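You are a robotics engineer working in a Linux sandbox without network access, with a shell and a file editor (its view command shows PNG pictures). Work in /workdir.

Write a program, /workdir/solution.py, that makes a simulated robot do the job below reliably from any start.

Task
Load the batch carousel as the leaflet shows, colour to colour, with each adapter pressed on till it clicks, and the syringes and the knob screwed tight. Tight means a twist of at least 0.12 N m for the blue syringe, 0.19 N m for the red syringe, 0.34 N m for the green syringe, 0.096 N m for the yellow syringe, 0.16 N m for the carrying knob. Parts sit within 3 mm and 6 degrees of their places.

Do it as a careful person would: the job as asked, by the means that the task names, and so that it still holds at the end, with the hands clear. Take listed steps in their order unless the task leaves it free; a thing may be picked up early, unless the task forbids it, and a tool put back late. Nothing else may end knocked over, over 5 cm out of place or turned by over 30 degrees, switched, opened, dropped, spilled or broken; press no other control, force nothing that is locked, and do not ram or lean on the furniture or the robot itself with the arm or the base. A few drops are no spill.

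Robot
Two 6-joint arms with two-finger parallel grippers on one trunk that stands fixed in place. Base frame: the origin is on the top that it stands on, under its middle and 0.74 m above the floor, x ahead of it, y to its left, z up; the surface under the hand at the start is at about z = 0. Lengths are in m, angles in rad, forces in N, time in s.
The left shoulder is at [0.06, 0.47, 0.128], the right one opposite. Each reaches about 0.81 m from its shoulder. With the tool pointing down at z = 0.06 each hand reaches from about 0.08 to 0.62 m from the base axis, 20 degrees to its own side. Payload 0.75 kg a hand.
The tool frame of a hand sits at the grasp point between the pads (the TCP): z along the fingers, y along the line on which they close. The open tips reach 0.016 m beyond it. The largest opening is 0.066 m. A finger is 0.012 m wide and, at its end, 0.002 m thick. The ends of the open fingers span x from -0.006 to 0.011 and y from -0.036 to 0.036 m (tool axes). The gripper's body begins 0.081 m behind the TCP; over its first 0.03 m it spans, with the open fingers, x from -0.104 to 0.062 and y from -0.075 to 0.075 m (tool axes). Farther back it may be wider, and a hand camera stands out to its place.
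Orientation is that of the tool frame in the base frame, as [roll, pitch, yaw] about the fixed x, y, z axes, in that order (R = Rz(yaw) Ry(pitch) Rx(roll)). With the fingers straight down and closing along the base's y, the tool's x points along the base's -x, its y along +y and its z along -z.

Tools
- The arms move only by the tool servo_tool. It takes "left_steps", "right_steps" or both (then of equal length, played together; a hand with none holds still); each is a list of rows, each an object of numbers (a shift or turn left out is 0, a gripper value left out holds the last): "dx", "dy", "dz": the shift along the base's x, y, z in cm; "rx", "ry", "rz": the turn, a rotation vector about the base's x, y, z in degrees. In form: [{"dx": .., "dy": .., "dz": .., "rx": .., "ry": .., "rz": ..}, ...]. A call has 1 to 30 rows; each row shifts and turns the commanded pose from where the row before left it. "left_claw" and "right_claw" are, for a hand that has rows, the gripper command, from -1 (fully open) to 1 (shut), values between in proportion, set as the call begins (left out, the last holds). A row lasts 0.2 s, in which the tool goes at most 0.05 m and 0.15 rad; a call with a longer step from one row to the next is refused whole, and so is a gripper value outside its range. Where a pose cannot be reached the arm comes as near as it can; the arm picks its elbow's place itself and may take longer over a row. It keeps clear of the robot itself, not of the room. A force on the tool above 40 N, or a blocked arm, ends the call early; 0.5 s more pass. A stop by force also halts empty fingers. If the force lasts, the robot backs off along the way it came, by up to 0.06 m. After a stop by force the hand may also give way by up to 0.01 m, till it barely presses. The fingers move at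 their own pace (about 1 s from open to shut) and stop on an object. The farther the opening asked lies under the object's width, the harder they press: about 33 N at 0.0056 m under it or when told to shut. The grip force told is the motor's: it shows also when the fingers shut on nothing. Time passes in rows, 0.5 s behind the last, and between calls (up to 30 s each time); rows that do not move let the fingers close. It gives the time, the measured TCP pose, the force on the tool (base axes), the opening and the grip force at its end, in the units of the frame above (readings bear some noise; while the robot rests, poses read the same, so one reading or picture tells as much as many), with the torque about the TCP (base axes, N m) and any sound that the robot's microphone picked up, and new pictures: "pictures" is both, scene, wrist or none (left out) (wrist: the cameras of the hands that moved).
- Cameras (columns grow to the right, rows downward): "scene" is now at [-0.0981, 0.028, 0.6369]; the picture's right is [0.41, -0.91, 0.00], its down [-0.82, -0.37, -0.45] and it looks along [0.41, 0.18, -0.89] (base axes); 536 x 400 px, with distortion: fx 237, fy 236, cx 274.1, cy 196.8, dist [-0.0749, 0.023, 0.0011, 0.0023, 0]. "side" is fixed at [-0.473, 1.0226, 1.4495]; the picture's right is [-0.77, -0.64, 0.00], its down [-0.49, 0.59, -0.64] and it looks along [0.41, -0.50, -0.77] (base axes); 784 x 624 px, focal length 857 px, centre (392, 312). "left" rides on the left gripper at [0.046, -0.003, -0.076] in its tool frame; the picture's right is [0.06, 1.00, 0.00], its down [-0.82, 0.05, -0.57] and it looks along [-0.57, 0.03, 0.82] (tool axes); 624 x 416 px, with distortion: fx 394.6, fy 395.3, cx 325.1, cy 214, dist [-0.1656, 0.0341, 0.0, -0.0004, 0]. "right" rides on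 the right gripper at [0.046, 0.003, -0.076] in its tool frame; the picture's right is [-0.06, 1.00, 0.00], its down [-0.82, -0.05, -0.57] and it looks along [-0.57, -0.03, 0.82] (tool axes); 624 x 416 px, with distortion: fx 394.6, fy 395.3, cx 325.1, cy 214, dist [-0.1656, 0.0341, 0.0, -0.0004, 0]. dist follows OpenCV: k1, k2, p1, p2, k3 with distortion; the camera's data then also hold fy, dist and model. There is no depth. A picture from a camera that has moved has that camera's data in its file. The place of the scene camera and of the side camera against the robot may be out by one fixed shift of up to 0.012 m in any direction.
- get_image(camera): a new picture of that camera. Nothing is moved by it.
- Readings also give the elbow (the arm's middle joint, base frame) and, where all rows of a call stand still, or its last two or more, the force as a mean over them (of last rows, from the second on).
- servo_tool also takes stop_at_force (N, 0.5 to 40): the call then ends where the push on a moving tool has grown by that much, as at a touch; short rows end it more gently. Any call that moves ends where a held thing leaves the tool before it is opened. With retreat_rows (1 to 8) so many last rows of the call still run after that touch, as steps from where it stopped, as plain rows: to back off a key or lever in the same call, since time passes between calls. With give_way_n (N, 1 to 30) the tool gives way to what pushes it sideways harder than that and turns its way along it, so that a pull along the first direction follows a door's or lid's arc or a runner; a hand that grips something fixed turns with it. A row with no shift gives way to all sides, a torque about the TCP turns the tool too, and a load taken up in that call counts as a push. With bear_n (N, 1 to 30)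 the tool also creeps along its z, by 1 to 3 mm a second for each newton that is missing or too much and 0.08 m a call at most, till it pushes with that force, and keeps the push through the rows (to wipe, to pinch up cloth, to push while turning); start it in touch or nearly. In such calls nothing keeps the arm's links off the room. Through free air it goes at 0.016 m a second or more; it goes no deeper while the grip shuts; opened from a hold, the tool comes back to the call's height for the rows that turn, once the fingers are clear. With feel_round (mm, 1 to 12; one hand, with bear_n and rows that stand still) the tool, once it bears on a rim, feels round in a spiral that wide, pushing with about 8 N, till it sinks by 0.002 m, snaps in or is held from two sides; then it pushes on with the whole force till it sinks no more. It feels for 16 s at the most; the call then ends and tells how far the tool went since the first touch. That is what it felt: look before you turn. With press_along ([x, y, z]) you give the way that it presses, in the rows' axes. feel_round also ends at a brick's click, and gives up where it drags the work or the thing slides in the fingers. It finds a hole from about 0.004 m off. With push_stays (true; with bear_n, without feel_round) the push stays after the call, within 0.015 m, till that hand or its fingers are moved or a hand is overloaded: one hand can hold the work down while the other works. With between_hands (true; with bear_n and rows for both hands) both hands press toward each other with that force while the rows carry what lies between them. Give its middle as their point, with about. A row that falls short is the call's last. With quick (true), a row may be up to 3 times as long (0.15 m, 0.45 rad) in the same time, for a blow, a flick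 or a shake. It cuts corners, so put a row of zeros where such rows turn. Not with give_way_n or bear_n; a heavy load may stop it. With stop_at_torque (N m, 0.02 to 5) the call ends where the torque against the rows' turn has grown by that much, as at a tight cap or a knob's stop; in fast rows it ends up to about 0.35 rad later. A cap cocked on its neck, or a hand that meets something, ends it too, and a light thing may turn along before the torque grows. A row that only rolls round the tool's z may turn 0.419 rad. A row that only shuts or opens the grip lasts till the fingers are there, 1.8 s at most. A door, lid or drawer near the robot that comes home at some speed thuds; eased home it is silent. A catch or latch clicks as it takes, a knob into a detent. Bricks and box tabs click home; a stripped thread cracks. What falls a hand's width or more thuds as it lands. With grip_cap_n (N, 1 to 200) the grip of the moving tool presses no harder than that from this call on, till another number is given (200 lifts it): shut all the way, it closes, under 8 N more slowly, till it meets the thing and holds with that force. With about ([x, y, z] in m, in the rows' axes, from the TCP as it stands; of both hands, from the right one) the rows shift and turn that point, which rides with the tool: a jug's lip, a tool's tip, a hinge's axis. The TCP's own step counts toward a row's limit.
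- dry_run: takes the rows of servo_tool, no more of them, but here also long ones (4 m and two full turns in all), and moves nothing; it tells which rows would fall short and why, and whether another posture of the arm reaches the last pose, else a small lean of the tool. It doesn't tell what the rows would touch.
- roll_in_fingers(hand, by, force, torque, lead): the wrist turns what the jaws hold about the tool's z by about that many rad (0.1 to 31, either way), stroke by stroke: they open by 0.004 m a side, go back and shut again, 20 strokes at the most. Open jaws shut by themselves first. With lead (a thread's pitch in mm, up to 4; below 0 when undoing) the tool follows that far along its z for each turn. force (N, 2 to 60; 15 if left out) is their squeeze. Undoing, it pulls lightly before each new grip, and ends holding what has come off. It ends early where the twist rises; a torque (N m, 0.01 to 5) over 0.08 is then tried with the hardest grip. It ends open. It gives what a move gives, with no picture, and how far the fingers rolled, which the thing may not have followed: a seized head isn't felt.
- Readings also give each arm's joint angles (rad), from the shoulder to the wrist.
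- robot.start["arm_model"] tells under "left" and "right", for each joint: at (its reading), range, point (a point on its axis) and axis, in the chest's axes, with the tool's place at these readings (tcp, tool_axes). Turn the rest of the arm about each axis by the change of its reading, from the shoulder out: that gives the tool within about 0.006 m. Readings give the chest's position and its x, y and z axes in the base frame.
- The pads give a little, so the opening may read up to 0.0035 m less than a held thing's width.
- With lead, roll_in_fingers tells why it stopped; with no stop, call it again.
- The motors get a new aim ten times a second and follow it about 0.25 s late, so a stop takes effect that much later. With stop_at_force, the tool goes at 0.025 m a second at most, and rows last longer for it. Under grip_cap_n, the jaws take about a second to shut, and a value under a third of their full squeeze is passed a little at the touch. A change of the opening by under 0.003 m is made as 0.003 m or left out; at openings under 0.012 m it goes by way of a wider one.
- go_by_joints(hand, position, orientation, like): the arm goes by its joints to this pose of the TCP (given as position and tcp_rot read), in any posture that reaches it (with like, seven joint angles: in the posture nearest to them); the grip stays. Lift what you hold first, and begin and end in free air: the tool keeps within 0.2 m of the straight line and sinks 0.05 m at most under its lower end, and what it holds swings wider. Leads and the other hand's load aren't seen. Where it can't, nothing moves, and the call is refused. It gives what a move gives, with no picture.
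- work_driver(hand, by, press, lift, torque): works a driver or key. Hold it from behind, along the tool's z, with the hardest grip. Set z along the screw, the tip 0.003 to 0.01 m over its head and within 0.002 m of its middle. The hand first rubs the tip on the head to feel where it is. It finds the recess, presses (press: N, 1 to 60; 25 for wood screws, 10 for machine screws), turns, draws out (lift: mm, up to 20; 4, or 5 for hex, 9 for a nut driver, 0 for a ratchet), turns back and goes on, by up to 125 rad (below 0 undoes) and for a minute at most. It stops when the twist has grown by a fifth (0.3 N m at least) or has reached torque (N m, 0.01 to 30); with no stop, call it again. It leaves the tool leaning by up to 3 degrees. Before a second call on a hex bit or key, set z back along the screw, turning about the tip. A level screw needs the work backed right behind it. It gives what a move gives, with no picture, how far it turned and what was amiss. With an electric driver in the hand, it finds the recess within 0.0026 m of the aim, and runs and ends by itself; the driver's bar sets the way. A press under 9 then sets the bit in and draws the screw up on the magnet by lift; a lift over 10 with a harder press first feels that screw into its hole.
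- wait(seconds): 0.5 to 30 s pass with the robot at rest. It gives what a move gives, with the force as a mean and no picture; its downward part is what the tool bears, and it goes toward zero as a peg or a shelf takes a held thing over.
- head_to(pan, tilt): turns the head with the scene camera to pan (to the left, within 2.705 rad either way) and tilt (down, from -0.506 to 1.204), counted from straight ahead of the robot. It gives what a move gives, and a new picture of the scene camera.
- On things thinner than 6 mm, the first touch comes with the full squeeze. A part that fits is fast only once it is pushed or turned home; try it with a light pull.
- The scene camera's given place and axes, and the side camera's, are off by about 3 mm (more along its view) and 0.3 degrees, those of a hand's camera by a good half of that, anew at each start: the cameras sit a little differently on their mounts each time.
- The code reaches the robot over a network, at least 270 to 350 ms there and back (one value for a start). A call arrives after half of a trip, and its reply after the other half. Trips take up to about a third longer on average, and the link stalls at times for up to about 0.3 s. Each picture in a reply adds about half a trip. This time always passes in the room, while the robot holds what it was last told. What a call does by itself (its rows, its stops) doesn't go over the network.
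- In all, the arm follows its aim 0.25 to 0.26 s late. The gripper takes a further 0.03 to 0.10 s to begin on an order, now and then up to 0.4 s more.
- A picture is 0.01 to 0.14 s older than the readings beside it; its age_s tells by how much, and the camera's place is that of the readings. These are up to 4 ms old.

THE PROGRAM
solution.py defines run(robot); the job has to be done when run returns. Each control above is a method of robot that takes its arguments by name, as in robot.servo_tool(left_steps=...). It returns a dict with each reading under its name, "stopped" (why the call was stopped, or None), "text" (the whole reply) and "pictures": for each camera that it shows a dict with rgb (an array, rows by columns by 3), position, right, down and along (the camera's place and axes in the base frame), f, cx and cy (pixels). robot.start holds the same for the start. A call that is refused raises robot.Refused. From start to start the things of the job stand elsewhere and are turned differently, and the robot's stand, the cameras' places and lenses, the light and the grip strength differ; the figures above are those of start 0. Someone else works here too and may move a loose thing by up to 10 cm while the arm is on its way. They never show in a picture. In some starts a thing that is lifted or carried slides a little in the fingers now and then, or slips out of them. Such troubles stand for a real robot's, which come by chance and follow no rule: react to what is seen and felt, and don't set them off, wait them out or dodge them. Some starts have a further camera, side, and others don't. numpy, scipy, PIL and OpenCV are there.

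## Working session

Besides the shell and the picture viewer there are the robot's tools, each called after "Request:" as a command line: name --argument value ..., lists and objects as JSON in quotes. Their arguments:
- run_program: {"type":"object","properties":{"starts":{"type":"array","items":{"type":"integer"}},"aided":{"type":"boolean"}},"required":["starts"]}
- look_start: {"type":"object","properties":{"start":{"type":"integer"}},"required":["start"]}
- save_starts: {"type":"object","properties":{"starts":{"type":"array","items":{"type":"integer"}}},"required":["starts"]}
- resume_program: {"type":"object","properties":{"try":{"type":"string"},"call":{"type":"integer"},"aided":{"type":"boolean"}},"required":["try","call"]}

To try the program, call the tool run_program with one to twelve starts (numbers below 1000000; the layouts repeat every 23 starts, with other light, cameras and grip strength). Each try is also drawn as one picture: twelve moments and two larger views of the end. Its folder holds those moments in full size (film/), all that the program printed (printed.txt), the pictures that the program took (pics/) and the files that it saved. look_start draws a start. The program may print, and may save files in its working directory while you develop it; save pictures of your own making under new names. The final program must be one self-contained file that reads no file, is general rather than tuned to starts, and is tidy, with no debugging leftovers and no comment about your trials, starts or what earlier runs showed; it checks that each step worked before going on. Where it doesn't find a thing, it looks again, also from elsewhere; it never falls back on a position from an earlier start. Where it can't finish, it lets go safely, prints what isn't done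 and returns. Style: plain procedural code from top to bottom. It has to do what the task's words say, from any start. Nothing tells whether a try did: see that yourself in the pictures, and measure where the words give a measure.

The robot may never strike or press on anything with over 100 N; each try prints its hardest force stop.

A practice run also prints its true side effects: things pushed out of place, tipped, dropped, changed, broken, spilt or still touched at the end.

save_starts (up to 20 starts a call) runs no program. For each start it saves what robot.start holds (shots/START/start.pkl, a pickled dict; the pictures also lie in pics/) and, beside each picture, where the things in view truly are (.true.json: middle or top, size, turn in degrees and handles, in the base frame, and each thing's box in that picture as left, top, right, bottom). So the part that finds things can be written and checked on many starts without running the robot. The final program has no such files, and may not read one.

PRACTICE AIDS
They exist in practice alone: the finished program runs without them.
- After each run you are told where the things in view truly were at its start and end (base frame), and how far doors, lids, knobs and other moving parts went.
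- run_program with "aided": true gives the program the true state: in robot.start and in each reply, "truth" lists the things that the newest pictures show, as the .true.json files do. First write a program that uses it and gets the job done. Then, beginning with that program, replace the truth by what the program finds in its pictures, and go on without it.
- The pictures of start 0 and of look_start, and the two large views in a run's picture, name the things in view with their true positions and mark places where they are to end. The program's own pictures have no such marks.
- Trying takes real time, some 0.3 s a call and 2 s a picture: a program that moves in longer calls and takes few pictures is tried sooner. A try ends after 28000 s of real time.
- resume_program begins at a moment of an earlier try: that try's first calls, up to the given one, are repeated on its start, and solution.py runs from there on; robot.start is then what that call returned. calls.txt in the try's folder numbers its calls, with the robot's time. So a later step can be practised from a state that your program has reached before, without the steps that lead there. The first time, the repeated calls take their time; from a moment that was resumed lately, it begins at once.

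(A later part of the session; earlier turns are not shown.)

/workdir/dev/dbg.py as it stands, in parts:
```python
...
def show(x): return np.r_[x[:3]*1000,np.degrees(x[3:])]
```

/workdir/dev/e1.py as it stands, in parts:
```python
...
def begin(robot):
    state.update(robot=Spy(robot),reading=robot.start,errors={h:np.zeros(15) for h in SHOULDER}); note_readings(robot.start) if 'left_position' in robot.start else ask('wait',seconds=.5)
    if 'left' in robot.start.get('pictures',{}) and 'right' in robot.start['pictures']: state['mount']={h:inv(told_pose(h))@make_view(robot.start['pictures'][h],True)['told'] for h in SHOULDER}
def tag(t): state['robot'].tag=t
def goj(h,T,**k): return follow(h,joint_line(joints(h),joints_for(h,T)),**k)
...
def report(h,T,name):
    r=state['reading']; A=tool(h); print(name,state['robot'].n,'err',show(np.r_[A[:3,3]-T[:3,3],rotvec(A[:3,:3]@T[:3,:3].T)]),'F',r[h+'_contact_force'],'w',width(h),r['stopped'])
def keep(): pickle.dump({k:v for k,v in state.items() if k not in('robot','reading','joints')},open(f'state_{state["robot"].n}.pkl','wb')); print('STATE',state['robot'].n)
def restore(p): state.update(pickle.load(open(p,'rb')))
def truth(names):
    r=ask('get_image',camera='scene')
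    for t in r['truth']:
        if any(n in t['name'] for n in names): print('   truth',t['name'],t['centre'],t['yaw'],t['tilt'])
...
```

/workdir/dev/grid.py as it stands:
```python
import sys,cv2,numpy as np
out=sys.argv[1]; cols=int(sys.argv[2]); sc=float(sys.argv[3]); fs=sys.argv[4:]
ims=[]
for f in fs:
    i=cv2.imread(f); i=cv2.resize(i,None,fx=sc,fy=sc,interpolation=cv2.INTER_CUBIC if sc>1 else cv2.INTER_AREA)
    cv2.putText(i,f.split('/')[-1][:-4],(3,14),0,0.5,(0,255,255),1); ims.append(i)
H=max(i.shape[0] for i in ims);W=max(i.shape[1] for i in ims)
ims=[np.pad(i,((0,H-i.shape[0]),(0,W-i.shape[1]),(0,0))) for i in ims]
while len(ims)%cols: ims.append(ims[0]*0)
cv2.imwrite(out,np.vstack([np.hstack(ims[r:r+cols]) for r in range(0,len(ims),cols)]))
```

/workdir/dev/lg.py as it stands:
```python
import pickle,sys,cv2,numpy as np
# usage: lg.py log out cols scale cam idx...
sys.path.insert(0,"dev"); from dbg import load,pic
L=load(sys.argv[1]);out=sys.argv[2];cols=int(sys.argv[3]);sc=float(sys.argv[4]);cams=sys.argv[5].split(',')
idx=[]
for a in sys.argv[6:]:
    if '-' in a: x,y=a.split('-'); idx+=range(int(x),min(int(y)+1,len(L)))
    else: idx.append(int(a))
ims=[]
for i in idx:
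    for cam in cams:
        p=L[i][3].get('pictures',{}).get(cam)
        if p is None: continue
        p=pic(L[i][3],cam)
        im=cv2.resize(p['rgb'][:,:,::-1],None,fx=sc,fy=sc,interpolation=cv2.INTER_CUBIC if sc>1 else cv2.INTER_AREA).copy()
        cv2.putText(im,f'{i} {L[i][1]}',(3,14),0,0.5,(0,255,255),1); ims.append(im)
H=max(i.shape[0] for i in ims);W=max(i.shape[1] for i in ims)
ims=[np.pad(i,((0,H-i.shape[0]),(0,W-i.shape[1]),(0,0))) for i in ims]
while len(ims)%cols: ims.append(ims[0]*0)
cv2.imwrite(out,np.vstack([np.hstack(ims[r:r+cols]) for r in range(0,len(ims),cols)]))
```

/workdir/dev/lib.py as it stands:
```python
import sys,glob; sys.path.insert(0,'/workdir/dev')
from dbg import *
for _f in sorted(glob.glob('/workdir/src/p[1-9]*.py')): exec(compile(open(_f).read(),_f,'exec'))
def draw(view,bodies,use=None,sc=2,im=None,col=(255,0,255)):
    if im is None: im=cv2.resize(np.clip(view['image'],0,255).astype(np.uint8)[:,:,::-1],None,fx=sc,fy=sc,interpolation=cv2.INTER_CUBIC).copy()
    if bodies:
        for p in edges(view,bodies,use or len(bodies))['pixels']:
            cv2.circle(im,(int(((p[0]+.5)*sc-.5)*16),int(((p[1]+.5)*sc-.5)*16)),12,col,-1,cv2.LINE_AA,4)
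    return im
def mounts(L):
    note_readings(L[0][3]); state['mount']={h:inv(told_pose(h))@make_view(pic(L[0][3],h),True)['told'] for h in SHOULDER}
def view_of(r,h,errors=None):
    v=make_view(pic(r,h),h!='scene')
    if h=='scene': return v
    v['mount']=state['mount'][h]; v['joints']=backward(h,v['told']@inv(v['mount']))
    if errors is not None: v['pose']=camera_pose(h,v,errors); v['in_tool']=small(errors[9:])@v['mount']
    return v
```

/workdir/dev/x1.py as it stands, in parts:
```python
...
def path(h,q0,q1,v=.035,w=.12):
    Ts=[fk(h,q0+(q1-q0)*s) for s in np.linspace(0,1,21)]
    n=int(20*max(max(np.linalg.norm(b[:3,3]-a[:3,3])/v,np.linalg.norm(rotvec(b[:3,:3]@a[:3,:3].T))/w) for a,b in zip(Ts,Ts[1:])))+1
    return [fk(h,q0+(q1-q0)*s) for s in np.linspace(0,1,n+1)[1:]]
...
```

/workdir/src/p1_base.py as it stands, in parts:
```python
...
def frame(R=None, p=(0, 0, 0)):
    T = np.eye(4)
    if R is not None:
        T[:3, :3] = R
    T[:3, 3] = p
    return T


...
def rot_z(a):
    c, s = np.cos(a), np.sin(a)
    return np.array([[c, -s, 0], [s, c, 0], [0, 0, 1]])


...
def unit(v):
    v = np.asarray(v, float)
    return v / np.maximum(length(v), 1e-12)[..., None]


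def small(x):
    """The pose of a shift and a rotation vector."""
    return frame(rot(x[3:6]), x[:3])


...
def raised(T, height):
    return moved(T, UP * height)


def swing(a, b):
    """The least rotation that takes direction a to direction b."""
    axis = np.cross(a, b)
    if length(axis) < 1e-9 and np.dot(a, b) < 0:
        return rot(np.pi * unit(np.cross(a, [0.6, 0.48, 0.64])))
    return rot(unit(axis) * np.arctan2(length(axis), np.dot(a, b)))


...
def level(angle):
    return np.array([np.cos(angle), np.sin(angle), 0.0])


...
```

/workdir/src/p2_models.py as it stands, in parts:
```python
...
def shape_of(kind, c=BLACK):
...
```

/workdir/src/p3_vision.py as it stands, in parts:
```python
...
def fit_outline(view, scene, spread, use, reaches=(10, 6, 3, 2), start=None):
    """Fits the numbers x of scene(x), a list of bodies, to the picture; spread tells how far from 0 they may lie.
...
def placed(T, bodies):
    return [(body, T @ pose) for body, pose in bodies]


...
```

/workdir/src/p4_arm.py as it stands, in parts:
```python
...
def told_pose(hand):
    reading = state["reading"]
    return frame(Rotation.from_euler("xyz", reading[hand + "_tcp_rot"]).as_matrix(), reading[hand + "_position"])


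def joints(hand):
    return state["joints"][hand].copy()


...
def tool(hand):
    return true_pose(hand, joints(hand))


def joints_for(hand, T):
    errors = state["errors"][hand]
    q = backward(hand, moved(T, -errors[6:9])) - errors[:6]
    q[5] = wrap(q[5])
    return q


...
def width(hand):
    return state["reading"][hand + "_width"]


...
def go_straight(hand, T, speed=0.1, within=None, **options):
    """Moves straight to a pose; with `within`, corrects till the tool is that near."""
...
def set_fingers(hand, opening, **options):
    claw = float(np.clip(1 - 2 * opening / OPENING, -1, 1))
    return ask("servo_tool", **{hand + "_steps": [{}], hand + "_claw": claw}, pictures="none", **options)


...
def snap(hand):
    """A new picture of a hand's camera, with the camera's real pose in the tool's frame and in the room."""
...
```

```bash
cd /workdir; python3 dev/lg.py runs/010_start17/log.pkl v/m.png 3 1 left 1-37; python3 dev/grid.py v/n.png 2 0.7 runs/010_start17/meet_*.png runs/010_start17/held_*.png; ls runs/010_start17/film; head -3 runs/010_start17/calls.txt; wc -l runs/010_start17/calls.txt
```

```text
00_0s.png
01_17s.png
02_39s.png
03_67s.png
04_87s.png
05_107s.png
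06_130s.png
07_157s.png
08_187s.png
09_241s.png
10_286s.png
11_306s.png
1 2.7 s servo_tool
2 6.0 s servo_tool
3 8.3 s servo_tool
145 runs/010_start17/calls.txt
```

View /workdir/v/m.png

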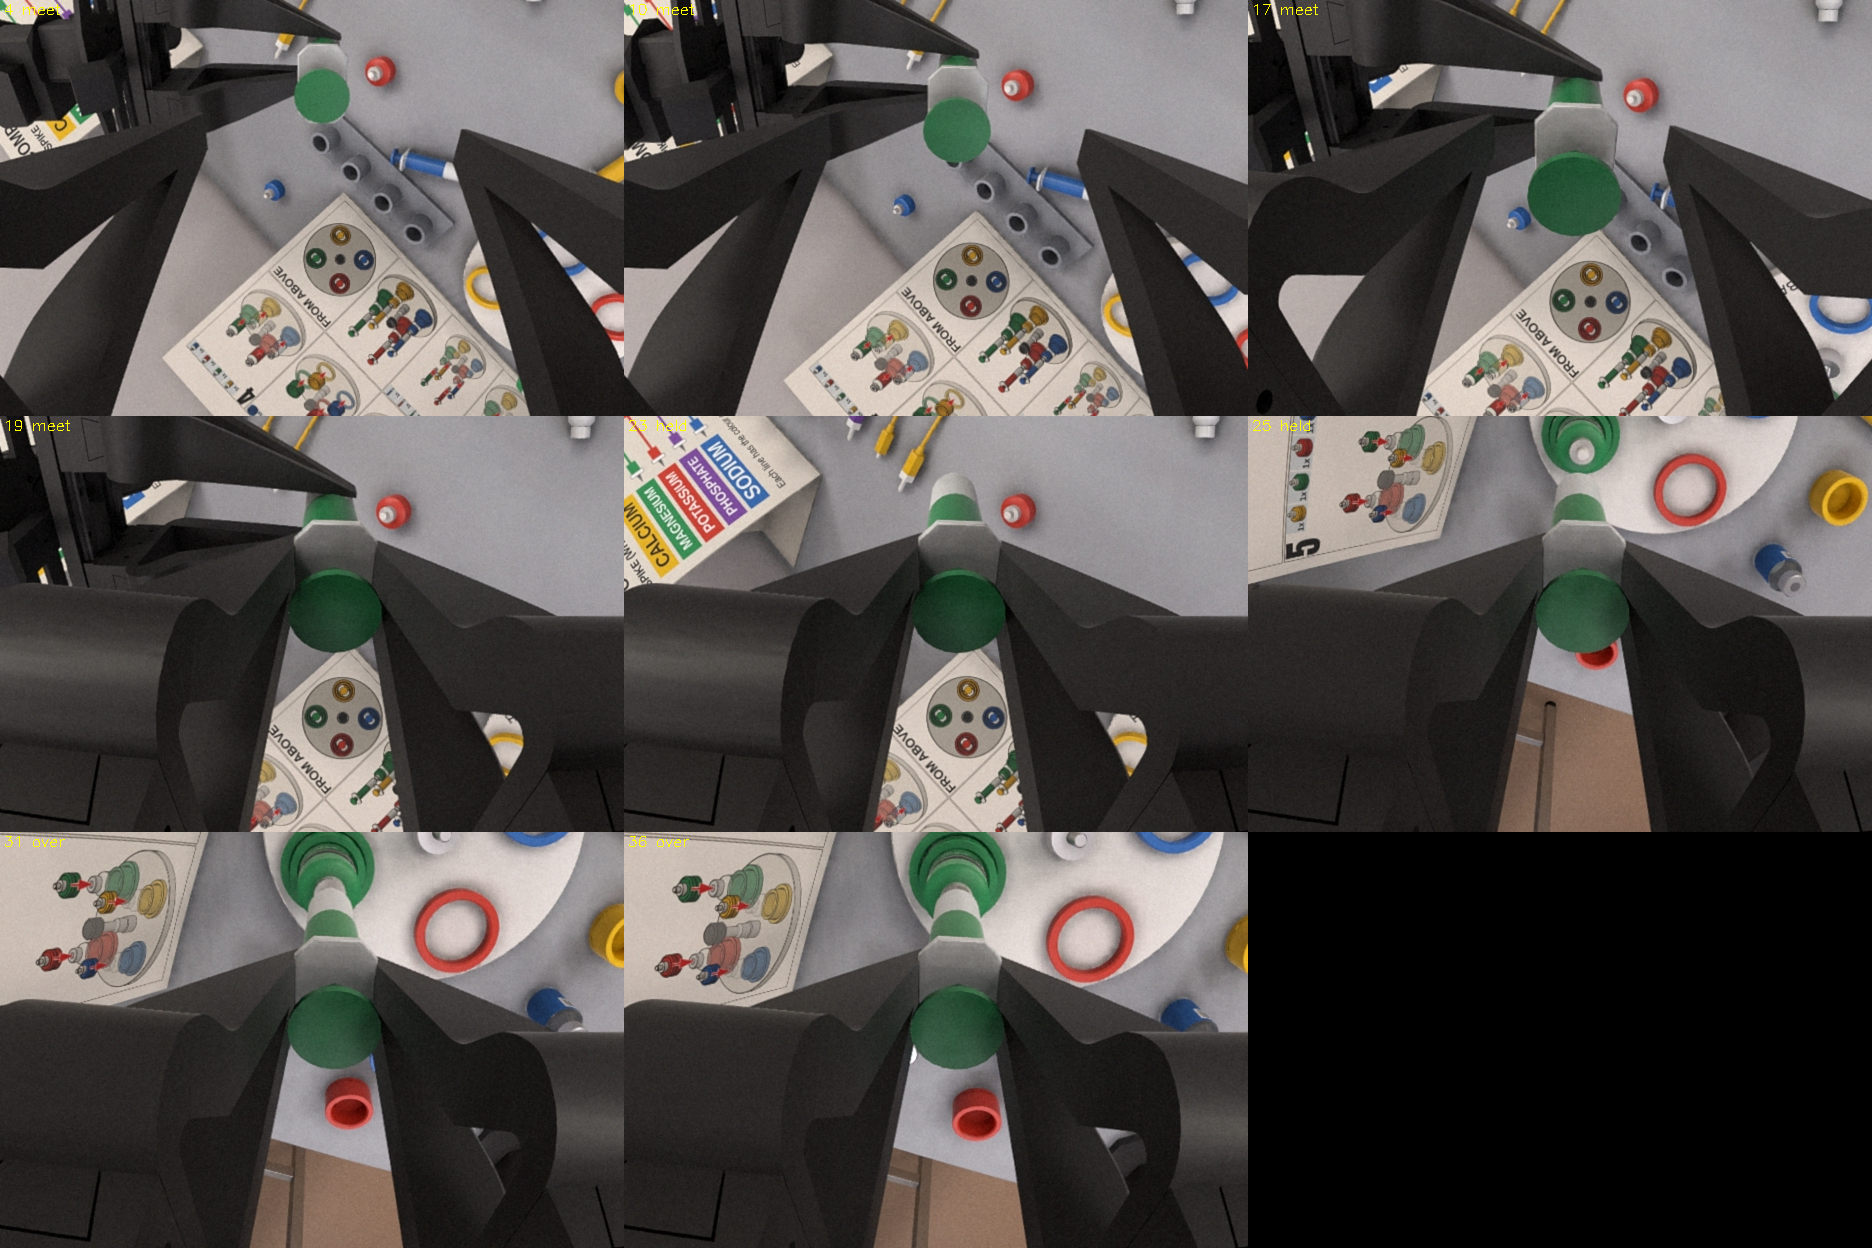

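View /workdir/runs/010_start17/film.png

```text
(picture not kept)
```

```bash
cd /workdir; cat >> dev/e1.py <<'E'
def tl(r,names):
    return ' '.join(f"{t['name'].split()[-1][:3]} z{t['centre'][2]*1000:.0f} y{t['yaw']:.0f} t{t['tilt']}" for t in r.get('truth',[]) if any(n in t['name'] for n in names))
E
cat > solution.py <<'E'
import sys; sys.path.insert(0,'/workdir/dev')
from e1 import *
def run(robot):
    begin(robot); restore('/workdir/runs/010_start17/state_35.pkl'); h='left'
    ask('get_image',camera='scene')
    for k in range(14):
        z=tool(h)[:3,2]*0+told_pose(h)[:3,2]
        r=ask('servo_tool',left_steps=[dict(zip(('rx','ry','rz'),(z*5).tolist()))]*4+[{}],pictures='none')
        print(k,np.degrees(joints(h)[5]).round(1),(tool(h)[:3,3]*1000),r['left_ft_torque'][2],r['left_contact_force'],width(h),r.get('heard'),tl(r,['green']))
    keep(); truth(['green'])
E
```

```text
(no output)
```

Request:
resume_program --try "010_start17" --call 143 --aided true

```text
start 17: the program ran to its end; ended at 332 s after 16 calls; force stops 0; side effects: tc syringe green is still touched; picture: runs/011_start17/film.png
truly, at the start (base frame, m): batch carousel middle [0.362, 0.224, 0.024], turned -1.0 degrees; blue vial cup middle [0.302, 0.377, 0.012], turned 177.0 degrees; blue vial middle [0.208, 0.292, 0.029], turned -136.0 degrees; red vial cup middle [0.311, 0.444, 0.012], turned -176.0 degrees; red vial middle [0.399, 0.378, 0.029], turned -111.0 degrees; green vial cup middle [0.107, 0.296, 0.012], turned 111.0 degrees; green vial middle [0.367, 0.479, 0.029], turned 105.0 degrees; yellow vial cup middle [0.193, 0.216, 0.012], turned -76.0 degrees; yellow vial middle [0.237, 0.366, 0.029], turned -150.0 degrees; blue vial adapter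 middle [0.579, -0.101, 0.015], turned 72.0 degrees; blue syringe middle [0.358, 0.036, 0.012], turned 123.0 degrees; red vial adapter middle [0.327, -0.076, 0.015], turned -158.0 degrees; red syringe middle [0.148, -0.041, 0.009], turned -47.0 degrees; green vial adapter middle [0.302, -0.002, 0.015], turned 68.0 degrees; green syringe middle [0.348, -0.033, 0.009], turned -81.0 degrees; yellow vial adapter middle [0.176, 0.098, 0.015], turned 169.0 degrees
truly, at the end (base frame, m): batch carousel middle [0.362, 0.224, 0.024], turned -1.0 degrees; blue vial cup middle [0.302, 0.377, 0.012], turned 177.0 degrees; blue vial middle [0.208, 0.292, 0.029], turned -136.0 degrees; red vial cup middle [0.311, 0.444, 0.012], turned -176.0 degrees; red vial middle [0.399, 0.378, 0.029], turned -111.0 degrees; green vial cup middle [0.41, 0.27, 0.03], turned 150.0 degrees; green vial middle [0.411, 0.27, 0.051], turned 50.0 degrees; yellow vial cup middle [0.193, 0.216, 0.012], turned -76.0 degrees; yellow vial middle [0.237, 0.366, 0.029], turned -150.0 degrees; blue vial adapter middle [0.579, -0.101, 0.015], turned 72.0 degrees; blue syringe middle [0.358, 0.036, 0.012], turned 123.0 degrees; red vial adapter middle [0.327, -0.076, 0.015], turned -158.0 degrees; red syringe middle [0.148, -0.041, 0.009], turned -47.0 degrees; green vial adapter middle [0.411, 0.271, 0.085], turned 76.0 degrees; green syringe middle [0.41, 0.272, 0.142], turned 11.0 degrees; yellow vial adapter middle [0.176, 0.098, 0.015], turned 169.0 degrees
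0 -116.4 [416.62 277.91 182.72] 0.04 [0.7, -1.8, 9.0] 0.0158 None cup z30 y155 t0 via z51 y73 t1 ada z85 y100 t1 syr z144 y-89 t1
1 -96.6 [416.72 277.81 182.62] -0.02 [2.1, -2.2, 9.9] 0.0158 None cup z30 y155 t0 via z51 y71 t1 ada z85 y97 t1 syr z144 y-108 t1
2 -76.3 [416.62 277.5  182.53] 0.04 [-0.9, -0.4, 7.4] 0.0158 None cup z30 y154 t0 via z51 y68 t0 ada z85 y95 t1 syr z144 y-129 t1
3 -56.2 [416.52 277.3  182.22] 0.04 [-1.3, -0.7, 8.6] 0.0158 None cup z30 y154 t0 via z51 y66 t0 ada z85 y93 t1 syr z144 y-149 t1
4 -36.6 [416.33 277.09 181.93] 0.02 [9.1, -5.2, 13.4] 0.0158 None cup z30 y153 t0 via z51 y65 t0 ada z85 y92 t1 syr z143 y-169 t1
5 -16.6 [416.13 277.09 181.83] 0.0 [4.3, -2.1, 11.4] 0.0158 None cup z30 y153 t0 via z51 y63 t0 ada z85 y90 t1 syr z143 y172 t1
6 3.2 [415.83 276.99 182.13] 0.03 [-2.5, -0.1, 6.9] 0.0158 None cup z30 y152 t0 via z51 y61 t0 ada z85 y88 t1 syr z143 y152 t1
7 23.4 [415.73 276.79 182.03] 0.02 [-2.2, 0.7, 7.4] 0.0158 None cup z30 y152 t0 via z51 y59 t0 ada z85 y86 t1 syr z143 y131 t1
8 43.6 [415.53 276.59 181.91] 0.0 [-3.4, 0.1, 6.0] 0.0158 None cup z30 y151 t0 via z51 y58 t0 ada z85 y85 t1 syr z143 y111 t1
9 63.6 [415.83 276.58 181.63] -0.02 [3.7, -2.8, 12.1] 0.0156 None cup z30 y151 t0 via z51 y56 t0 ada z85 y83 t1 syr z143 y91 t1
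10 83.5 [415.63 276.39 181.01] 0.02 [0.6, -1.6, 11.3] 0.0156 None cup z30 y151 t0 via z51 y55 t1 ada z85 y81 t1 syr z143 y71 t1
11 103.5 [415.42 276.39 180.9 ] 0.01 [1.7, -1.4, 9.1] 0.0156 None cup z30 y150 t0 via z51 y53 t1 ada z85 y80 t1 syr z143 y51 t1
12 123.8 [415.51 277.21 180.98] 0.0 [8.3, -4.1, 13.5] 0.0156 None cup z30 y150 t0 via z51 y51 t1 ada z85 y78 t1 syr z142 y31 t1
13 143.8 [415.41 277.42 180.98] -0.01 [3.8, -2.7, 11.0] 0.0156 None cup z30 y150 t0 via z51 y50 t1 ada z85 y77 t1 syr z142 y11 t1
STATE 15
   truth green vial cup [0.41, 0.27, 0.03] 150.0 0
   truth green vial [0.411, 0.27, 0.051] 50.0 1
   truth green vial adapter [0.411, 0.271, 0.085] 76.0 1
   truth green syringe [0.41, 0.272, 0.142] 11.0 1
```

```bash
cd /workdir; cat >> dev/e1.py <<'E'
def turn(h,deg,n=4,**k):
    z=told_pose(h)[:3,2]
    return ask('servo_tool',**{h+'_steps':[dict(zip(('rx','ry','rz'),(z*deg/n).tolist()))]*n+[{}]},pictures='none',**k)
def line(r,names,h='left'):
    print(state['robot'].n,np.degrees(joints(h)[5]).round(1),(tool(h)[:3,3]*1000).round(1),r[h+'_ft_torque'][2],r[h+'_contact_force'],width(h),r.get('heard'),r['stopped'],tl(r,names))
E
cat > solution.py <<'E'
import sys; sys.path.insert(0,'/workdir/dev')
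from e1 import *
def run(robot):
    begin(robot); restore('/workdir/runs/010_start17/state_35.pkl'); h='left'; N=['green']
    ask('get_image',camera='scene')
    go_straight(h,raised(tool(h),.006)); line(state['reading'],N)
    line(set_fingers(h,.045),N); line(turn(h,-180,10),N); snap(h); ask('get_image',camera='scene'); line(set_fingers(h,0),N)
    go_straight(h,raised(tool(h),-.004)); line(state['reading'],N)
    for k in range(9): line(turn(h,20),N)
    for F in (15,25): line(turn(h,10,10,bear_n=F),N)
    keep()
E
```

```text
(no output)
```

Request:
resume_program --try "011_start17" --call 159 --aided true

```text
start 17: the program ran to its end; ended at 368 s after 19 calls; force stops 0; side effects: tc syringe green is still touched; picture: runs/012_start17/film.png
truly, at the start (base frame, m): batch carousel middle [0.362, 0.224, 0.024], turned -1.0 degrees; blue vial cup middle [0.302, 0.377, 0.012], turned 177.0 degrees; blue vial middle [0.208, 0.292, 0.029], turned -136.0 degrees; red vial cup middle [0.311, 0.444, 0.012], turned -176.0 degrees; red vial middle [0.399, 0.378, 0.029], turned -111.0 degrees; green vial cup middle [0.107, 0.296, 0.012], turned 111.0 degrees; green vial middle [0.367, 0.479, 0.029], turned 105.0 degrees; yellow vial cup middle [0.193, 0.216, 0.012], turned -76.0 degrees; yellow vial middle [0.237, 0.366, 0.029], turned -150.0 degrees; blue vial adapter middle [0.579, -0.101, 0.015], turned 72.0 degrees; blue syringe middle [0.358, 0.036, 0.012], turned 123.0 degrees; red vial adapter middle [0.327, -0.076, 0.015], turned -158.0 degrees; red syringe middle [0.148, -0.041, 0.009], turned -47.0 degrees; green vial adapter middle [0.302, -0.002, 0.015], turned 68.0 degrees; green syringe middle [0.348, -0.033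, 0.009], turned -81.0 degrees; yellow vial adapter middle [0.176, 0.098, 0.015], turned 169.0 degrees
truly, at the end (base frame, m): batch carousel middle [0.362, 0.224, 0.024], turned -1.0 degrees; blue vial cup middle [0.302, 0.377, 0.012], turned 177.0 degrees; blue vial middle [0.208, 0.292, 0.029], turned -136.0 degrees; red vial cup middle [0.311, 0.444, 0.012], turned -176.0 degrees; red vial middle [0.399, 0.378, 0.029], turned -111.0 degrees; green vial cup middle [0.409, 0.27, 0.03], turned 136.0 degrees; green vial middle [0.411, 0.27, 0.051], turned -68.0 degrees; yellow vial cup middle [0.193, 0.216, 0.012], turned -76.0 degrees; yellow vial middle [0.237, 0.366, 0.029], turned -150.0 degrees; blue vial adapter middle [0.579, -0.101, 0.015], turned 72.0 degrees; blue syringe middle [0.358, 0.036, 0.012], turned 123.0 degrees; red vial adapter middle [0.327, -0.076, 0.015], turned -158.0 degrees; red syringe middle [0.148, -0.041, 0.009], turned -47.0 degrees; green vial adapter middle [0.412, 0.271, 0.084], turned -43.0 degrees; green syringe middle [0.415, 0.272, 0.141], turned 171.0 degrees; yellow vial adapter middle [0.176, 0.098, 0.015], turned 169.0 degrees
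2 144.1 [413.6 278.5 181.4] -0.01 [-4.5, 1.4, 0.6] 0.0156 None None cup z30 y149 t0 via z52 y49 t1 ada z86 y76 t1 syr z143 y11 t1
3 144.2 [413.2 278.9 181.6] 0.02 [-9.0, 4.3, -4.5] 0.0446 None None cup z30 y149 t0 via z52 y49 t0 ada z85 y76 t0 syr z143 y11 t0
4 -35.5 [414.7 281.1 181.7] 0.01 [-9.1, 4.5, -3.3] 0.0446 None None cup z30 y149 t0 via z52 y49 t0 ada z85 y76 t0 syr z143 y11 t0
7 -35.7 [414.8 280.7 182. ] 0.03 [-2.3, 1.4, -0.1] 0.016 None None cup z30 y149 t0 via z52 y50 t2 ada z86 y76 t2 syr z143 y11 t2
8 -35.6 [416.4 278.9 181.4] 0.02 [-0.3, -0.3, 3.6] 0.0158 None None cup z30 y149 t0 via z51 y49 t1 ada z85 y76 t1 syr z142 y11 t1
9 -16.1 [417.  279.6 181.1] 0.03 [2.5, -1.1, 6.7] 0.0158 None None cup z30 y148 t0 via z51 y46 t1 ada z85 y73 t1 syr z142 y-8 t2
10 4.2 [417.2 280.  181.1] 0.05 [-1.6, 0.4, 5.2] 0.0158 None None cup z30 y146 t0 via z51 y41 t1 ada z85 y68 t2 syr z142 y-29 t2
11 24.1 [417.3 280.  181.2] 0.05 [-7.5, 3.1, 1.4] 0.0158 None None cup z30 y146 t0 via z52 y36 t1 ada z85 y63 t2 syr z142 y-49 t3
12 44.2 [417.9 279.7 181.2] 0.04 [-4.2, 1.6, 2.8] 0.0158 None None cup z30 y145 t0 via z52 y33 t2 ada z85 y60 t3 syr z142 y-69 t3
13 64.2 [418.  279.6 181.1] 0.04 [-5.5, 2.9, 2.6] 0.0158 None None cup z30 y144 t0 via z52 y28 t2 ada z85 y55 t3 syr z142 y-89 t3
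14 84.4 [417.9 279.7 181.3] 0.07 [-2.0, 0.9, 1.8] 0.0158 None None cup z30 y144 t0 via z52 y8 t2 ada z86 y34 t3 syr z143 y-109 t3
15 104.2 [418.  279.6 181.2] 0.02 [4.5, -2.9, 7.3] 0.0158 None None cup z30 y143 t0 via z52 y-12 t2 ada z86 y15 t3 syr z142 y-129 t3
16 124.5 [418.2 279.5 181.3] 0.04 [-1.6, 0.0, 4.2] 0.0158 None None cup z30 y142 t1 via z52 y-32 t3 ada z86 y-5 t3 syr z143 y-149 t3
17 144.2 [418.2 279.5 181.4] 0.02 [-3.8, 2.0, 0.9] 0.0158 None None cup z30 y141 t1 via z52 y-51 t3 ada z86 y-25 t3 syr z143 y-169 t3
18 154.3 [418.7 278.6 180. ] 0.0 [5.3, -1.8, 22.1] 0.0156 None None cup z30 y139 t0 via z51 y-60 t1 ada z85 y-34 t3 syr z141 y-179 t3
19 164.4 [421.3 277.9 179.2] 0.0 [1.7, -1.5, 26.8] 0.0158 None None cup z30 y136 t1 via z51 y-68 t2 ada z84 y-43 t3 syr z141 y171 t3
STATE 19
```

```bash
cd /workdir; cat >> dev/e1.py <<'E'
def stack_bodies(c): return [(shape_of('adapter',c),frame(None,UP*-.0214)),(shape_of('vial',c),frame(None,UP*(-.0214-.0475))),(shape_of('syringe',c),frame())]
def plan_hold(G,gz,j6=-1.5):
    best=None
    for x in (.25,.32):
      for y in (-.05,.0,.05):
        for hd in (60,80,100,120):
          for el in (45,55,65):
            a=level(np.radians(hd))*np.cos(np.radians(el))+UP*np.sin(np.radians(el)); zr=unit(-UP+a*a[2])
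            TR=frame(np.column_stack([-a,np.cross(zr,-a),zr]),[x,y,.2]); P=frame(swing(UP,a),TR[:3,3]-a*gz)
            for it in range(2):
                q=joints_for('left',P@inv(G)); P=P@frame(rot_z(q[5]-j6))
            TL=P@inv(G); qs=[joints_for('left',TL),joints_for('right',TR),joints_for('right',TR@frame(None,[0,0,-.08]))]
            m=min(min((q-JOINT_LOW).min(),(JOINT_HIGH-q).min()) for q in qs)
            if best is None or m>best[0]: best=(m,TR,TL,(x,y,hd,el),qs)
    print('hold',best[0],best[3],best[4][0],best[4][1]); return best[1],best[2]
def hold_stack(c,G):
    gz=-.0214+.007; TR,TL=plan_hold(G,gz); goj('left',TL); goj('left',TL); h='right'; B=stack_bodies(c)
    P=tool('left')@G; rel=inv(TL@G)@TR; set_fingers(h,.066); goj(h,P@rel@frame(None,[0,0,-.08]))
    for d in (.035,0):
        tag('hold'); v=snap(h); Wi=inv(v['pose']); f=lambda x:P@small(x)
        x,q,n=fit_outline(v,lambda x:placed(Wi@f(x),B),[.005,.005,.005,.02,.02,1e-5],3,(20,12,8,5,3,2)); print('hold',show(x),q,n); P=f(x)
        cv2.imwrite(f'meet_{state["robot"].n}.png',draw(v,placed(Wi@P,B)))
        T=P@rel@frame(None,[0,0,-d]); go_straight(h,T,speed=.06,within=.001); report(h,T,'in')
    set_fingers(h,0); report(h,T,'shut'); snap(h); keep()
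E
cat > solution.py <<'E'
import sys; sys.path.insert(0,'/workdir/dev')
from e1 import *
def run(robot):
    begin(robot); restore('/workdir/runs/010_start17/state_35.pkl'); h='left'; N=['green']
    ask('get_image',camera='scene'); T=tool(h)
    go_straight(h,raised(T,.04),speed=.04); line(state['reading'],N); snap(h)
    go_straight(h,raised(T,.07)); hold_stack(GREEN,state['G'])
    ask('get_image',camera='scene'); q0=joints(h)[5]; cmd=0
    for k in range(60):
        d=1 if k<25 else 3; cmd+=d; r=turn(h,d,2); z=told_pose(h)[:3,2]
        print(cmd,np.degrees(joints(h)[5]-q0).round(2),(np.array(r['left_ft_torque'])@z).round(3),width(h),width('right'),r.get('heard'),r['stopped'],tl(r,N)[15:] if k%4==0 else '')
        if r.get('heard'): break
    snap(h); snap('right')
E
```

```text
(no output)
```

Request:
resume_program --try "012_start17" --call 176 --aided true

```text
start 17: the program ran to its end; ended at 498 s after 84 calls; force stops 0; side effects: tc adapter green is still touched; tc syringe green is still touched; picture: runs/013_start17/film.png
truly, at the start (base frame, m): batch carousel middle [0.362, 0.224, 0.024], turned -1.0 degrees; blue vial cup middle [0.302, 0.377, 0.012], turned 177.0 degrees; blue vial middle [0.208, 0.292, 0.029], turned -136.0 degrees; red vial cup middle [0.311, 0.444, 0.012], turned -176.0 degrees; red vial middle [0.399, 0.378, 0.029], turned -111.0 degrees; green vial cup middle [0.107, 0.296, 0.012], turned 111.0 degrees; green vial middle [0.367, 0.479, 0.029], turned 105.0 degrees; yellow vial cup middle [0.193, 0.216, 0.012], turned -76.0 degrees; yellow vial middle [0.237, 0.366, 0.029], turned -150.0 degrees; blue vial adapter middle [0.579, -0.101, 0.015], turned 72.0 degrees; blue syringe middle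 [0.358, 0.036, 0.012], turned 123.0 degrees; red vial adapter middle [0.327, -0.076, 0.015], turned -158.0 degrees; red syringe middle [0.148, -0.041, 0.009], turned -47.0 degrees; green vial adapter middle [0.302, -0.002, 0.015], turned 68.0 degrees; green syringe middle [0.348, -0.033, 0.009], turned -81.0 degrees; yellow vial adapter middle [0.176, 0.098, 0.015], turned 169.0 degrees
truly, at the end (base frame, m): batch carousel middle [0.362, 0.224, 0.024], turned -1.0 degrees; blue vial cup middle [0.302, 0.377, 0.012], turned 177.0 degrees; blue vial middle [0.208, 0.292, 0.029], turned -136.0 degrees; red vial cup middle [0.311, 0.444, 0.012], turned -176.0 degrees; red vial middle [0.399, 0.378, 0.029], turned -111.0 degrees; green vial cup middle [0.408, 0.27, 0.03], turned 142.0 degrees; green vial middle [0.254, -0.033, 0.194], turned 24.0 degrees; yellow vial cup middle [0.193, 0.216, 0.012], turned -76.0 degrees; yellow vial middle [0.237, 0.366, 0.029], turned -150.0 degrees; blue vial adapter middle [0.579, -0.101, 0.015], turned 72.0 degrees; blue syringe middle [0.358, 0.036, 0.012], turned 123.0 degrees; red vial adapter middle [0.327, -0.076, 0.015], turned -158.0 degrees; red syringe middle [0.148, -0.041, 0.009], turned -47.0 degrees; green vial adapter middle [0.245, -0.012, 0.219], turned 42.0 degrees; green syringe middle [0.232, 0.026, 0.26], turned -119.0 degrees; yellow vial adapter middle [0.176, 0.098, 0.015], turned 169.0 degrees

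14 12.96 -0.227 0.0158 0.0256 None None 
15 13.64 -0.251 0.0158 0.0255 None None 
16 14.68 -0.193 0.0158 0.0255 None None 
17 15.23 -0.364 0.0158 0.0255 None None  via z178 y126 t33 ada z206 y158 t36 syr z252 y6 t36
18 16.75 -0.245 0.0158 0.0255 None None 
19 17.59 -0.349 0.0158 0.0255 None None 
20 18.63 -0.334 0.0158 0.0255 None None 
21 19.65 -0.251 0.0158 0.0255 None None  via z178 y126 t34 ada z206 y157 t36 syr z252 y3 t36
22 20.31 -0.442 0.0158 0.0255 None None 
23 21.35 -0.342 0.0158 0.0255 None None 
24 22.11 -0.452 0.0158 0.0255 None None 
25 23.8 -0.436 0.0158 0.0253 None None  via z178 y124 t34 ada z207 y155 t36 syr z253 y0 t36
28 25.9 -0.506 0.0158 0.0253 None None 
31 29.17 -0.451 0.0158 0.0251 None None 
34 33.26 -0.325 0.0158 0.0249 None None 
37 35.81 -0.451 0.0158 0.0247 None None  via z180 y114 t35 ada z208 y146 t37 syr z253 y-11 t37
40 38.78 -0.379 0.0158 0.0245 None None 
43 42.12 -0.324 0.0158 0.0243 None None 
46 45.21 -0.422 0.0158 0.0243 None None 
49 47.97 -0.453 0.0158 0.0241 None None  via z182 y100 t36 ada z209 y133 t39 syr z254 y-23 t39
52 50.94 -0.444 0.016 0.0241 None None 
55 54.29 -0.353 0.016 0.0239 None None 
58 57.31 -0.401 0.016 0.0239 None None 
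61 60.07 -0.403 0.016 0.0238 None None  via z184 y86 t37 ada z211 y118 t40 syr z255 y-35 t40
64 62.79 -0.421 0.016 0.0236 None None 
67 65.39 -0.476 0.016 0.0236 None None 
70 69.2 -0.349 0.016 0.0234 None None 
73 71.35 -0.516 0.016 0.0232 None None  via z186 y75 t38 ada z212 y105 t41 syr z255 y-48 t41
76 75.34 -0.451 0.016 0.0234 None None 
79 78.98 -0.326 0.016 0.023 None None 
82 82.17 -0.328 0.016 0.023 None None 
85 84.95 -0.348 0.016 0.0228 None None  via z187 y61 t39 ada z213 y88 t42 syr z256 y-66 t42
88 87.39 -0.447 0.016 0.0226 None None 
91 89.95 -0.487 0.016 0.0226 None None 
94 93.61 -0.41 0.016 0.0226 None None 
97 96.53 -0.433 0.016 0.0224 None None  via z189 y51 t41 ada z215 y75 t43 syr z256 y-81 t43
100 98.8 -0.584 0.016 0.0224 None None 
103 102.5 -0.446 0.0161 0.0224 None None 
106 106.82 -0.286 0.0161 0.0219 None None 
109 109.48 -0.335 0.0161 0.0217 None None  via z191 y40 t42 ada z216 y61 t44 syr z257 y-96 t44
112 112.46 -0.31 0.0161 0.0215 None None 
115 115.02 -0.395 0.0161 0.0213 None None 
118 117.64 -0.465 0.0161 0.0213 None None 
121 120.86 -0.5 0.0161 0.0211 None None  via z193 y31 t42 ada z218 y50 t44 syr z259 y-110 t44
124 124.59 -0.272 0.0161 0.0209 None None 
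127 127.13 -0.374 0.0161 0.0207 None None 
130 129.57 -0.465 0.0163 0.0205 None None
```

```bash
cd /workdir; head -22 runs/013_start17/printed.txt; python3 dev/lg.py runs/013_start17/log.pkl v/m.png 3 1 left,right 1-90
```

```text
2 144.3 [416.3 279.7 215.7] 0.0 [-6.6, 2.8, -3.1] 0.0158 None None cup z30 y142 t0 via z86 y-52 t2 ada z120 y-25 t4 syr z177 y-169 t4
hold 0.8200588311895167 (0.25, 0.0, 120, 55) [-1.25 -0.07  1.59  0.09  1.05 -1.5 ] [ 0.89  0.24  1.64  1.04  1.09 -1.61]
hold [ 1.63 -2.72  1.96 -0.27  0.6   0.  ] 0.583011583011583 259
in 13 err [-0.38 -0.2   0.41  0.16 -0.06 -0.27] F [5.3, 4.6, -0.1] w 0.0659 None
hold [-1.49 -0.49 -0.85 -0.27  0.72  0.  ] 0.5863309352517986 278
in 19 err [ 0.18  0.6   3.68  0.5  -0.24  0.46] F [5.3, 6.3, 2.1] w 0.0659 None
shut 20 err [ 0.49  0.31  3.28  0.32 -0.15  0.17] F [2.6, 3.7, 0.7] w 0.0264 None
STATE 21
1 0.51 -0.064 0.0158 0.0264 None None  via z176 y135 t33 ada z205 y165 t35 syr z251 y18 t35
2 1.08 -0.122 0.0158 0.0264 None None 
3 2.39 -0.109 0.0158 0.0264 None None 
4 2.95 -0.233 0.0158 0.0264 None None 
5 3.55 -0.202 0.0158 0.0264 None None  via z176 y135 t33 ada z205 y165 t35 syr z251 y15 t35
6 4.3 -0.256 0.0158 0.0264 None None 
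7 5.59 -0.237 0.0158 0.0264 None None 
8 7.58 -0.027 0.0158 0.026 None None 
9 8.52 -0.093 0.0158 0.0258 None None  via z177 y132 t33 ada z205 y162 t35 syr z252 y11 t35
10 9.19 -0.081 0.0158 0.0258 None None 
11 10.19 -0.227 0.0158 0.0256 None None 
12 10.95 -0.189 0.0158 0.0256 None None 
13 12.31 -0.174 0.0158 0.0256 None None  via z178 y128 t33 ada z206 y159 t35 syr z253 y8 t36
14 12.96 -0.227 0.0158 0.0256 None None 
```

View /workdir/v/m.png

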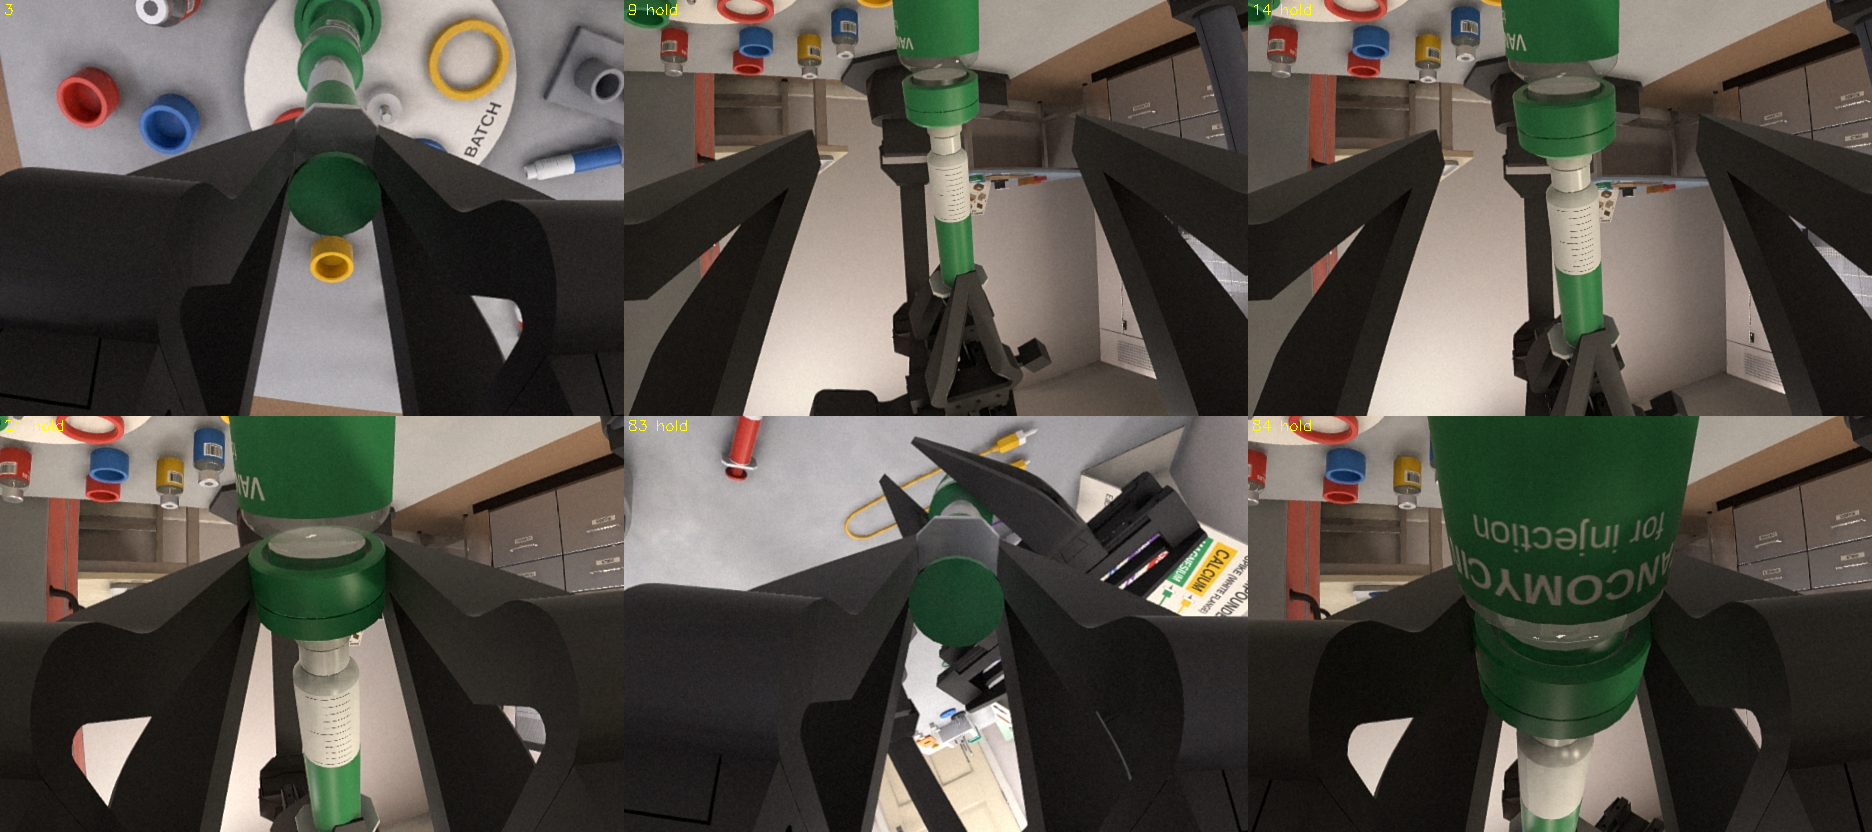

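```bash
cd /workdir; python3 - <<'E'
s=open('dev/e1.py').read()
s+='''
def hold2(c,G,gz,cap=200,deep=0):
    TR,TL=plan_hold(G,gz); goj('left',TL); goj('left',TL); h='right'; B=stack_bodies(c)
    P=tool('left')@G; rel=inv(TL@G)@TR; goj(h,P@rel@frame(None,[0,0,-.07]))
    for d in (.03,-deep):
        tag('hold'); v=snap(h); Wi=inv(v['pose']); f=lambda x:P@small(x)
        x,q,n=fit_outline(v,lambda x:placed(Wi@f(x),B),[.005,.005,.005,.02,.02,1e-5],3,(20,12,8,5,3,2)); P=f(x)
        T=P@rel@frame(None,[0,0,-d]); go_straight(h,T,speed=.06,within=.001)
    set_fingers(h,0,grip_cap_n=cap); ask('wait',seconds=1); report(h,T,'shut'); snap(h)
def tz(r,h='left'): return round(-np.array(r[h+'_ft_torque'])@told_pose(h)[:3,2],3)
def twist_test():
    for tq in (.25,.35,.45,.55,.7):
        q0=joints('left')[5]; t0=tz(state['reading']); r=turn('left',24,12,stop_at_torque=round(max(tq-t0,.05),2)); a=tz(r); st=r['stopped']; dq=np.degrees(joints('left')[5]-q0)
        print(' aim',tq,'from',t0,'turned',dq.round(1),'now',a,[tz(ask('wait',seconds=.5)) for _ in range(3)],st,width('right'),r['right_grasp_force'],r['left_contact_force'],r.get('heard'))
        if not st: break
    set_fingers('right',.066,grip_cap_n=200); go_straight('right',tool('right')@frame(None,[0,0,-.07]))
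'''
open('dev/e1.py','w').write(s)
E
cat > solution.py <<'E'
import sys; sys.path.insert(0,'/workdir/dev')
from e1 import *
def run(robot):
    begin(robot); restore('/workdir/runs/010_start17/state_35.pkl'); h='left'; N=['green']; G=state['G']
    print([tz(ask('wait',seconds=.5)) for _ in range(8)])
    for name,gz,cap,deep in (('vial',-.0689+.02,24,0),('adapter',-.0144,24,0),('vial tip',-.0689+.02,24,-.008),('vial',-.0689+.02,200,0),('adapter',-.0144,200,0)):
        print(name,cap); hold2(GREEN,G,gz,cap,deep); twist_test()
E
```

```text
(no output)
```

Request:
resume_program --try "013_start17" --call 182 --aided false

```text
start 17: the program ran to its end; ended at 620 s after 127 calls; force stops 0; side effects: tc syringe green is still touched; picture: runs/014_start17/film.png
truly, at the start (base frame, m): batch carousel middle [0.362, 0.224, 0.024], turned -1.0 degrees; blue vial cup middle [0.302, 0.377, 0.012], turned 177.0 degrees; blue vial middle [0.208, 0.292, 0.029], turned -136.0 degrees; red vial cup middle [0.311, 0.444, 0.012], turned -176.0 degrees; red vial middle [0.399, 0.378, 0.029], turned -111.0 degrees; green vial cup middle [0.107, 0.296, 0.012], turned 111.0 degrees; green vial middle [0.367, 0.479, 0.029], turned 105.0 degrees; yellow vial cup middle [0.193, 0.216, 0.012], turned -76.0 degrees; yellow vial middle [0.237, 0.366, 0.029], turned -150.0 degrees; blue vial adapter middle [0.579, -0.101, 0.015], turned 72.0 degrees; blue syringe middle [0.358, 0.036, 0.012], turned 123.0 degrees; red vial adapter middle [0.327, -0.076, 0.015], turned -158.0 degrees; red syringe middle [0.148, -0.041, 0.009], turned -47.0 degrees; green vial adapter middle [0.302, -0.002, 0.015], turned 68.0 degrees; green syringe middle [0.348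, -0.033, 0.009], turned -81.0 degrees; yellow vial adapter middle [0.176, 0.098, 0.015], turned 169.0 degrees
truly, at the end (base frame, m): batch carousel middle [0.362, 0.224, 0.024], turned -1.0 degrees; blue vial cup middle [0.302, 0.377, 0.012], turned 177.0 degrees; blue vial middle [0.208, 0.292, 0.029], turned -136.0 degrees; red vial cup middle [0.311, 0.444, 0.012], turned -176.0 degrees; red vial middle [0.399, 0.378, 0.029], turned -111.0 degrees; green vial cup middle [0.408, 0.27, 0.03], turned 142.0 degrees; green vial middle [0.255, -0.018, 0.178], turned -173.0 degrees; yellow vial cup middle [0.193, 0.216, 0.012], turned -76.0 degrees; yellow vial middle [0.237, 0.366, 0.029], turned -150.0 degrees; blue syringe middle [0.358, 0.036, 0.012], turned 123.0 degrees; red vial adapter middle [0.327, -0.076, 0.015], turned -158.0 degrees; red syringe middle [0.148, -0.041, 0.009], turned -47.0 degrees; green vial adapter middle [0.245, -0.001, 0.207], turned 149.0 degrees; green syringe middle [0.228, 0.029, 0.252], turned -11.0 degrees; yellow vial adapter middle [0.176, 0.098, 0.015], turned 169.0 degrees; yellow syringe middle [0.212, 0.147, 0.009], turned 89.0 degrees
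[np.float64(0.012), np.float64(0.001), np.float64(0.012), np.float64(-0.003), np.float64(-0.016), np.float64(-0.024), np.float64(0.021), np.float64(-0.011)]
vial 24
hold 0.8200588311895167 (0.25, 0.0, 120, 55) [-1.26 -0.13  1.56  0.1   1.14 -1.5 ] [ 0.89  0.24  1.64  1.04  1.09 -1.61]
shut 25 err [-1.12  1.56  2.34  0.23 -0.02  0.08] F [0.5, 1.1, 1.2] w 0.026 None
 aim 0.25 from -0.002 turned 23.7 now 0.179 [np.float64(0.135), np.float64(0.147), np.float64(0.149)] None 0.0258 21.3 [-1.1, 4.6, -7.9] None
adapter 24
hold 0.8200588311895167 (0.25, 0.0, 120, 55) [-1.25 -0.07  1.59  0.09  1.05 -1.5 ] [ 0.89  0.24  1.64  1.04  1.09 -1.61]
shut 49 err [-0.49  0.55 -2.02 -0.29 -0.13  0.14] F [-3.2, -3.1, -0.5] w 0.0249 None
 aim 0.25 from 0.051 turned 19.5 now -0.162 [np.float64(-0.215), np.float64(-0.206), np.float64(-0.211)] stopped in row 12 (left hand): the torque grew by the amount asked; the commanded pose is now the measured one 0.0245 19.1 [0.7, 1.0, -1.3] None
 aim 0.35 from -0.211 turned 22.1 now 0.303 [np.float64(0.257), np.float64(0.217), np.float64(0.214)] None 0.0238 18.3 [-0.5, -0.7, -0.3] None
vial tip 24
hold 0.8200588311895167 (0.25, 0.0, 120, 55) [-1.26 -0.13  1.56  0.1   1.14 -1.5 ] [ 0.89  0.24  1.64  1.04  1.09 -1.61]
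shut 73 err [ 0.23 -0.24  0.53 -0.02  0.18 -0.06] F [0.2, 0.0, -0.2] w 0.0289 None
 aim 0.25 from 0.007 turned 23.6 now 0.072 [np.float64(0.069), np.float64(0.097), np.float64(0.104)] None 0.0289 19.4 [-1.8, 4.5, -7.0] None
vial 200
hold 0.8200588311895167 (0.25, 0.0, 120, 55) [-1.26 -0.13  1.56  0.1   1.14 -1.5 ] [ 0.89  0.24  1.64  1.04  1.09 -1.61]
shut 94 err [-0.39 -0.41 -0.59 -0.09  0.22  0.05] F [-0.1, 1.1, 1.1] w 0.0258 None
 aim 0.25 from -0.016 turned 23.5 now 0.117 [np.float64(0.106), np.float64(0.082), np.float64(0.047)] None 0.0258 32.8 [-1.2, 3.2, -2.6] None
adapter 200
hold 0.8200588311895167 (0.25, 0.0, 120, 55) [-1.25 -0.07  1.59  0.09  1.05 -1.5 ] [ 0.89  0.24  1.64  1.04  1.09 -1.61]
shut 116 err [ 2.31 -0.18  2.72  0.24 -0.52 -0.09] F [0.5, 1.7, -0.6] w 0.0266 None
 aim 0.25 from -0.068 turned 11.3 now -0.087 [np.float64(-0.065), np.float64(-0.076), np.float64(-0.071)] stopped in row 8 (left hand): the torque grew by the amount asked; the commanded pose is now the measured one 0.0253 33.0 [0.1, 0.5, -0.9] None
 aim 0.35 from -0.071 turned 21.9 now 0.4 [np.float64(0.436), np.float64(0.365), np.float64(0.419)] None 0.0245 33.3 [0.2, 1.8, -2.6] None
```

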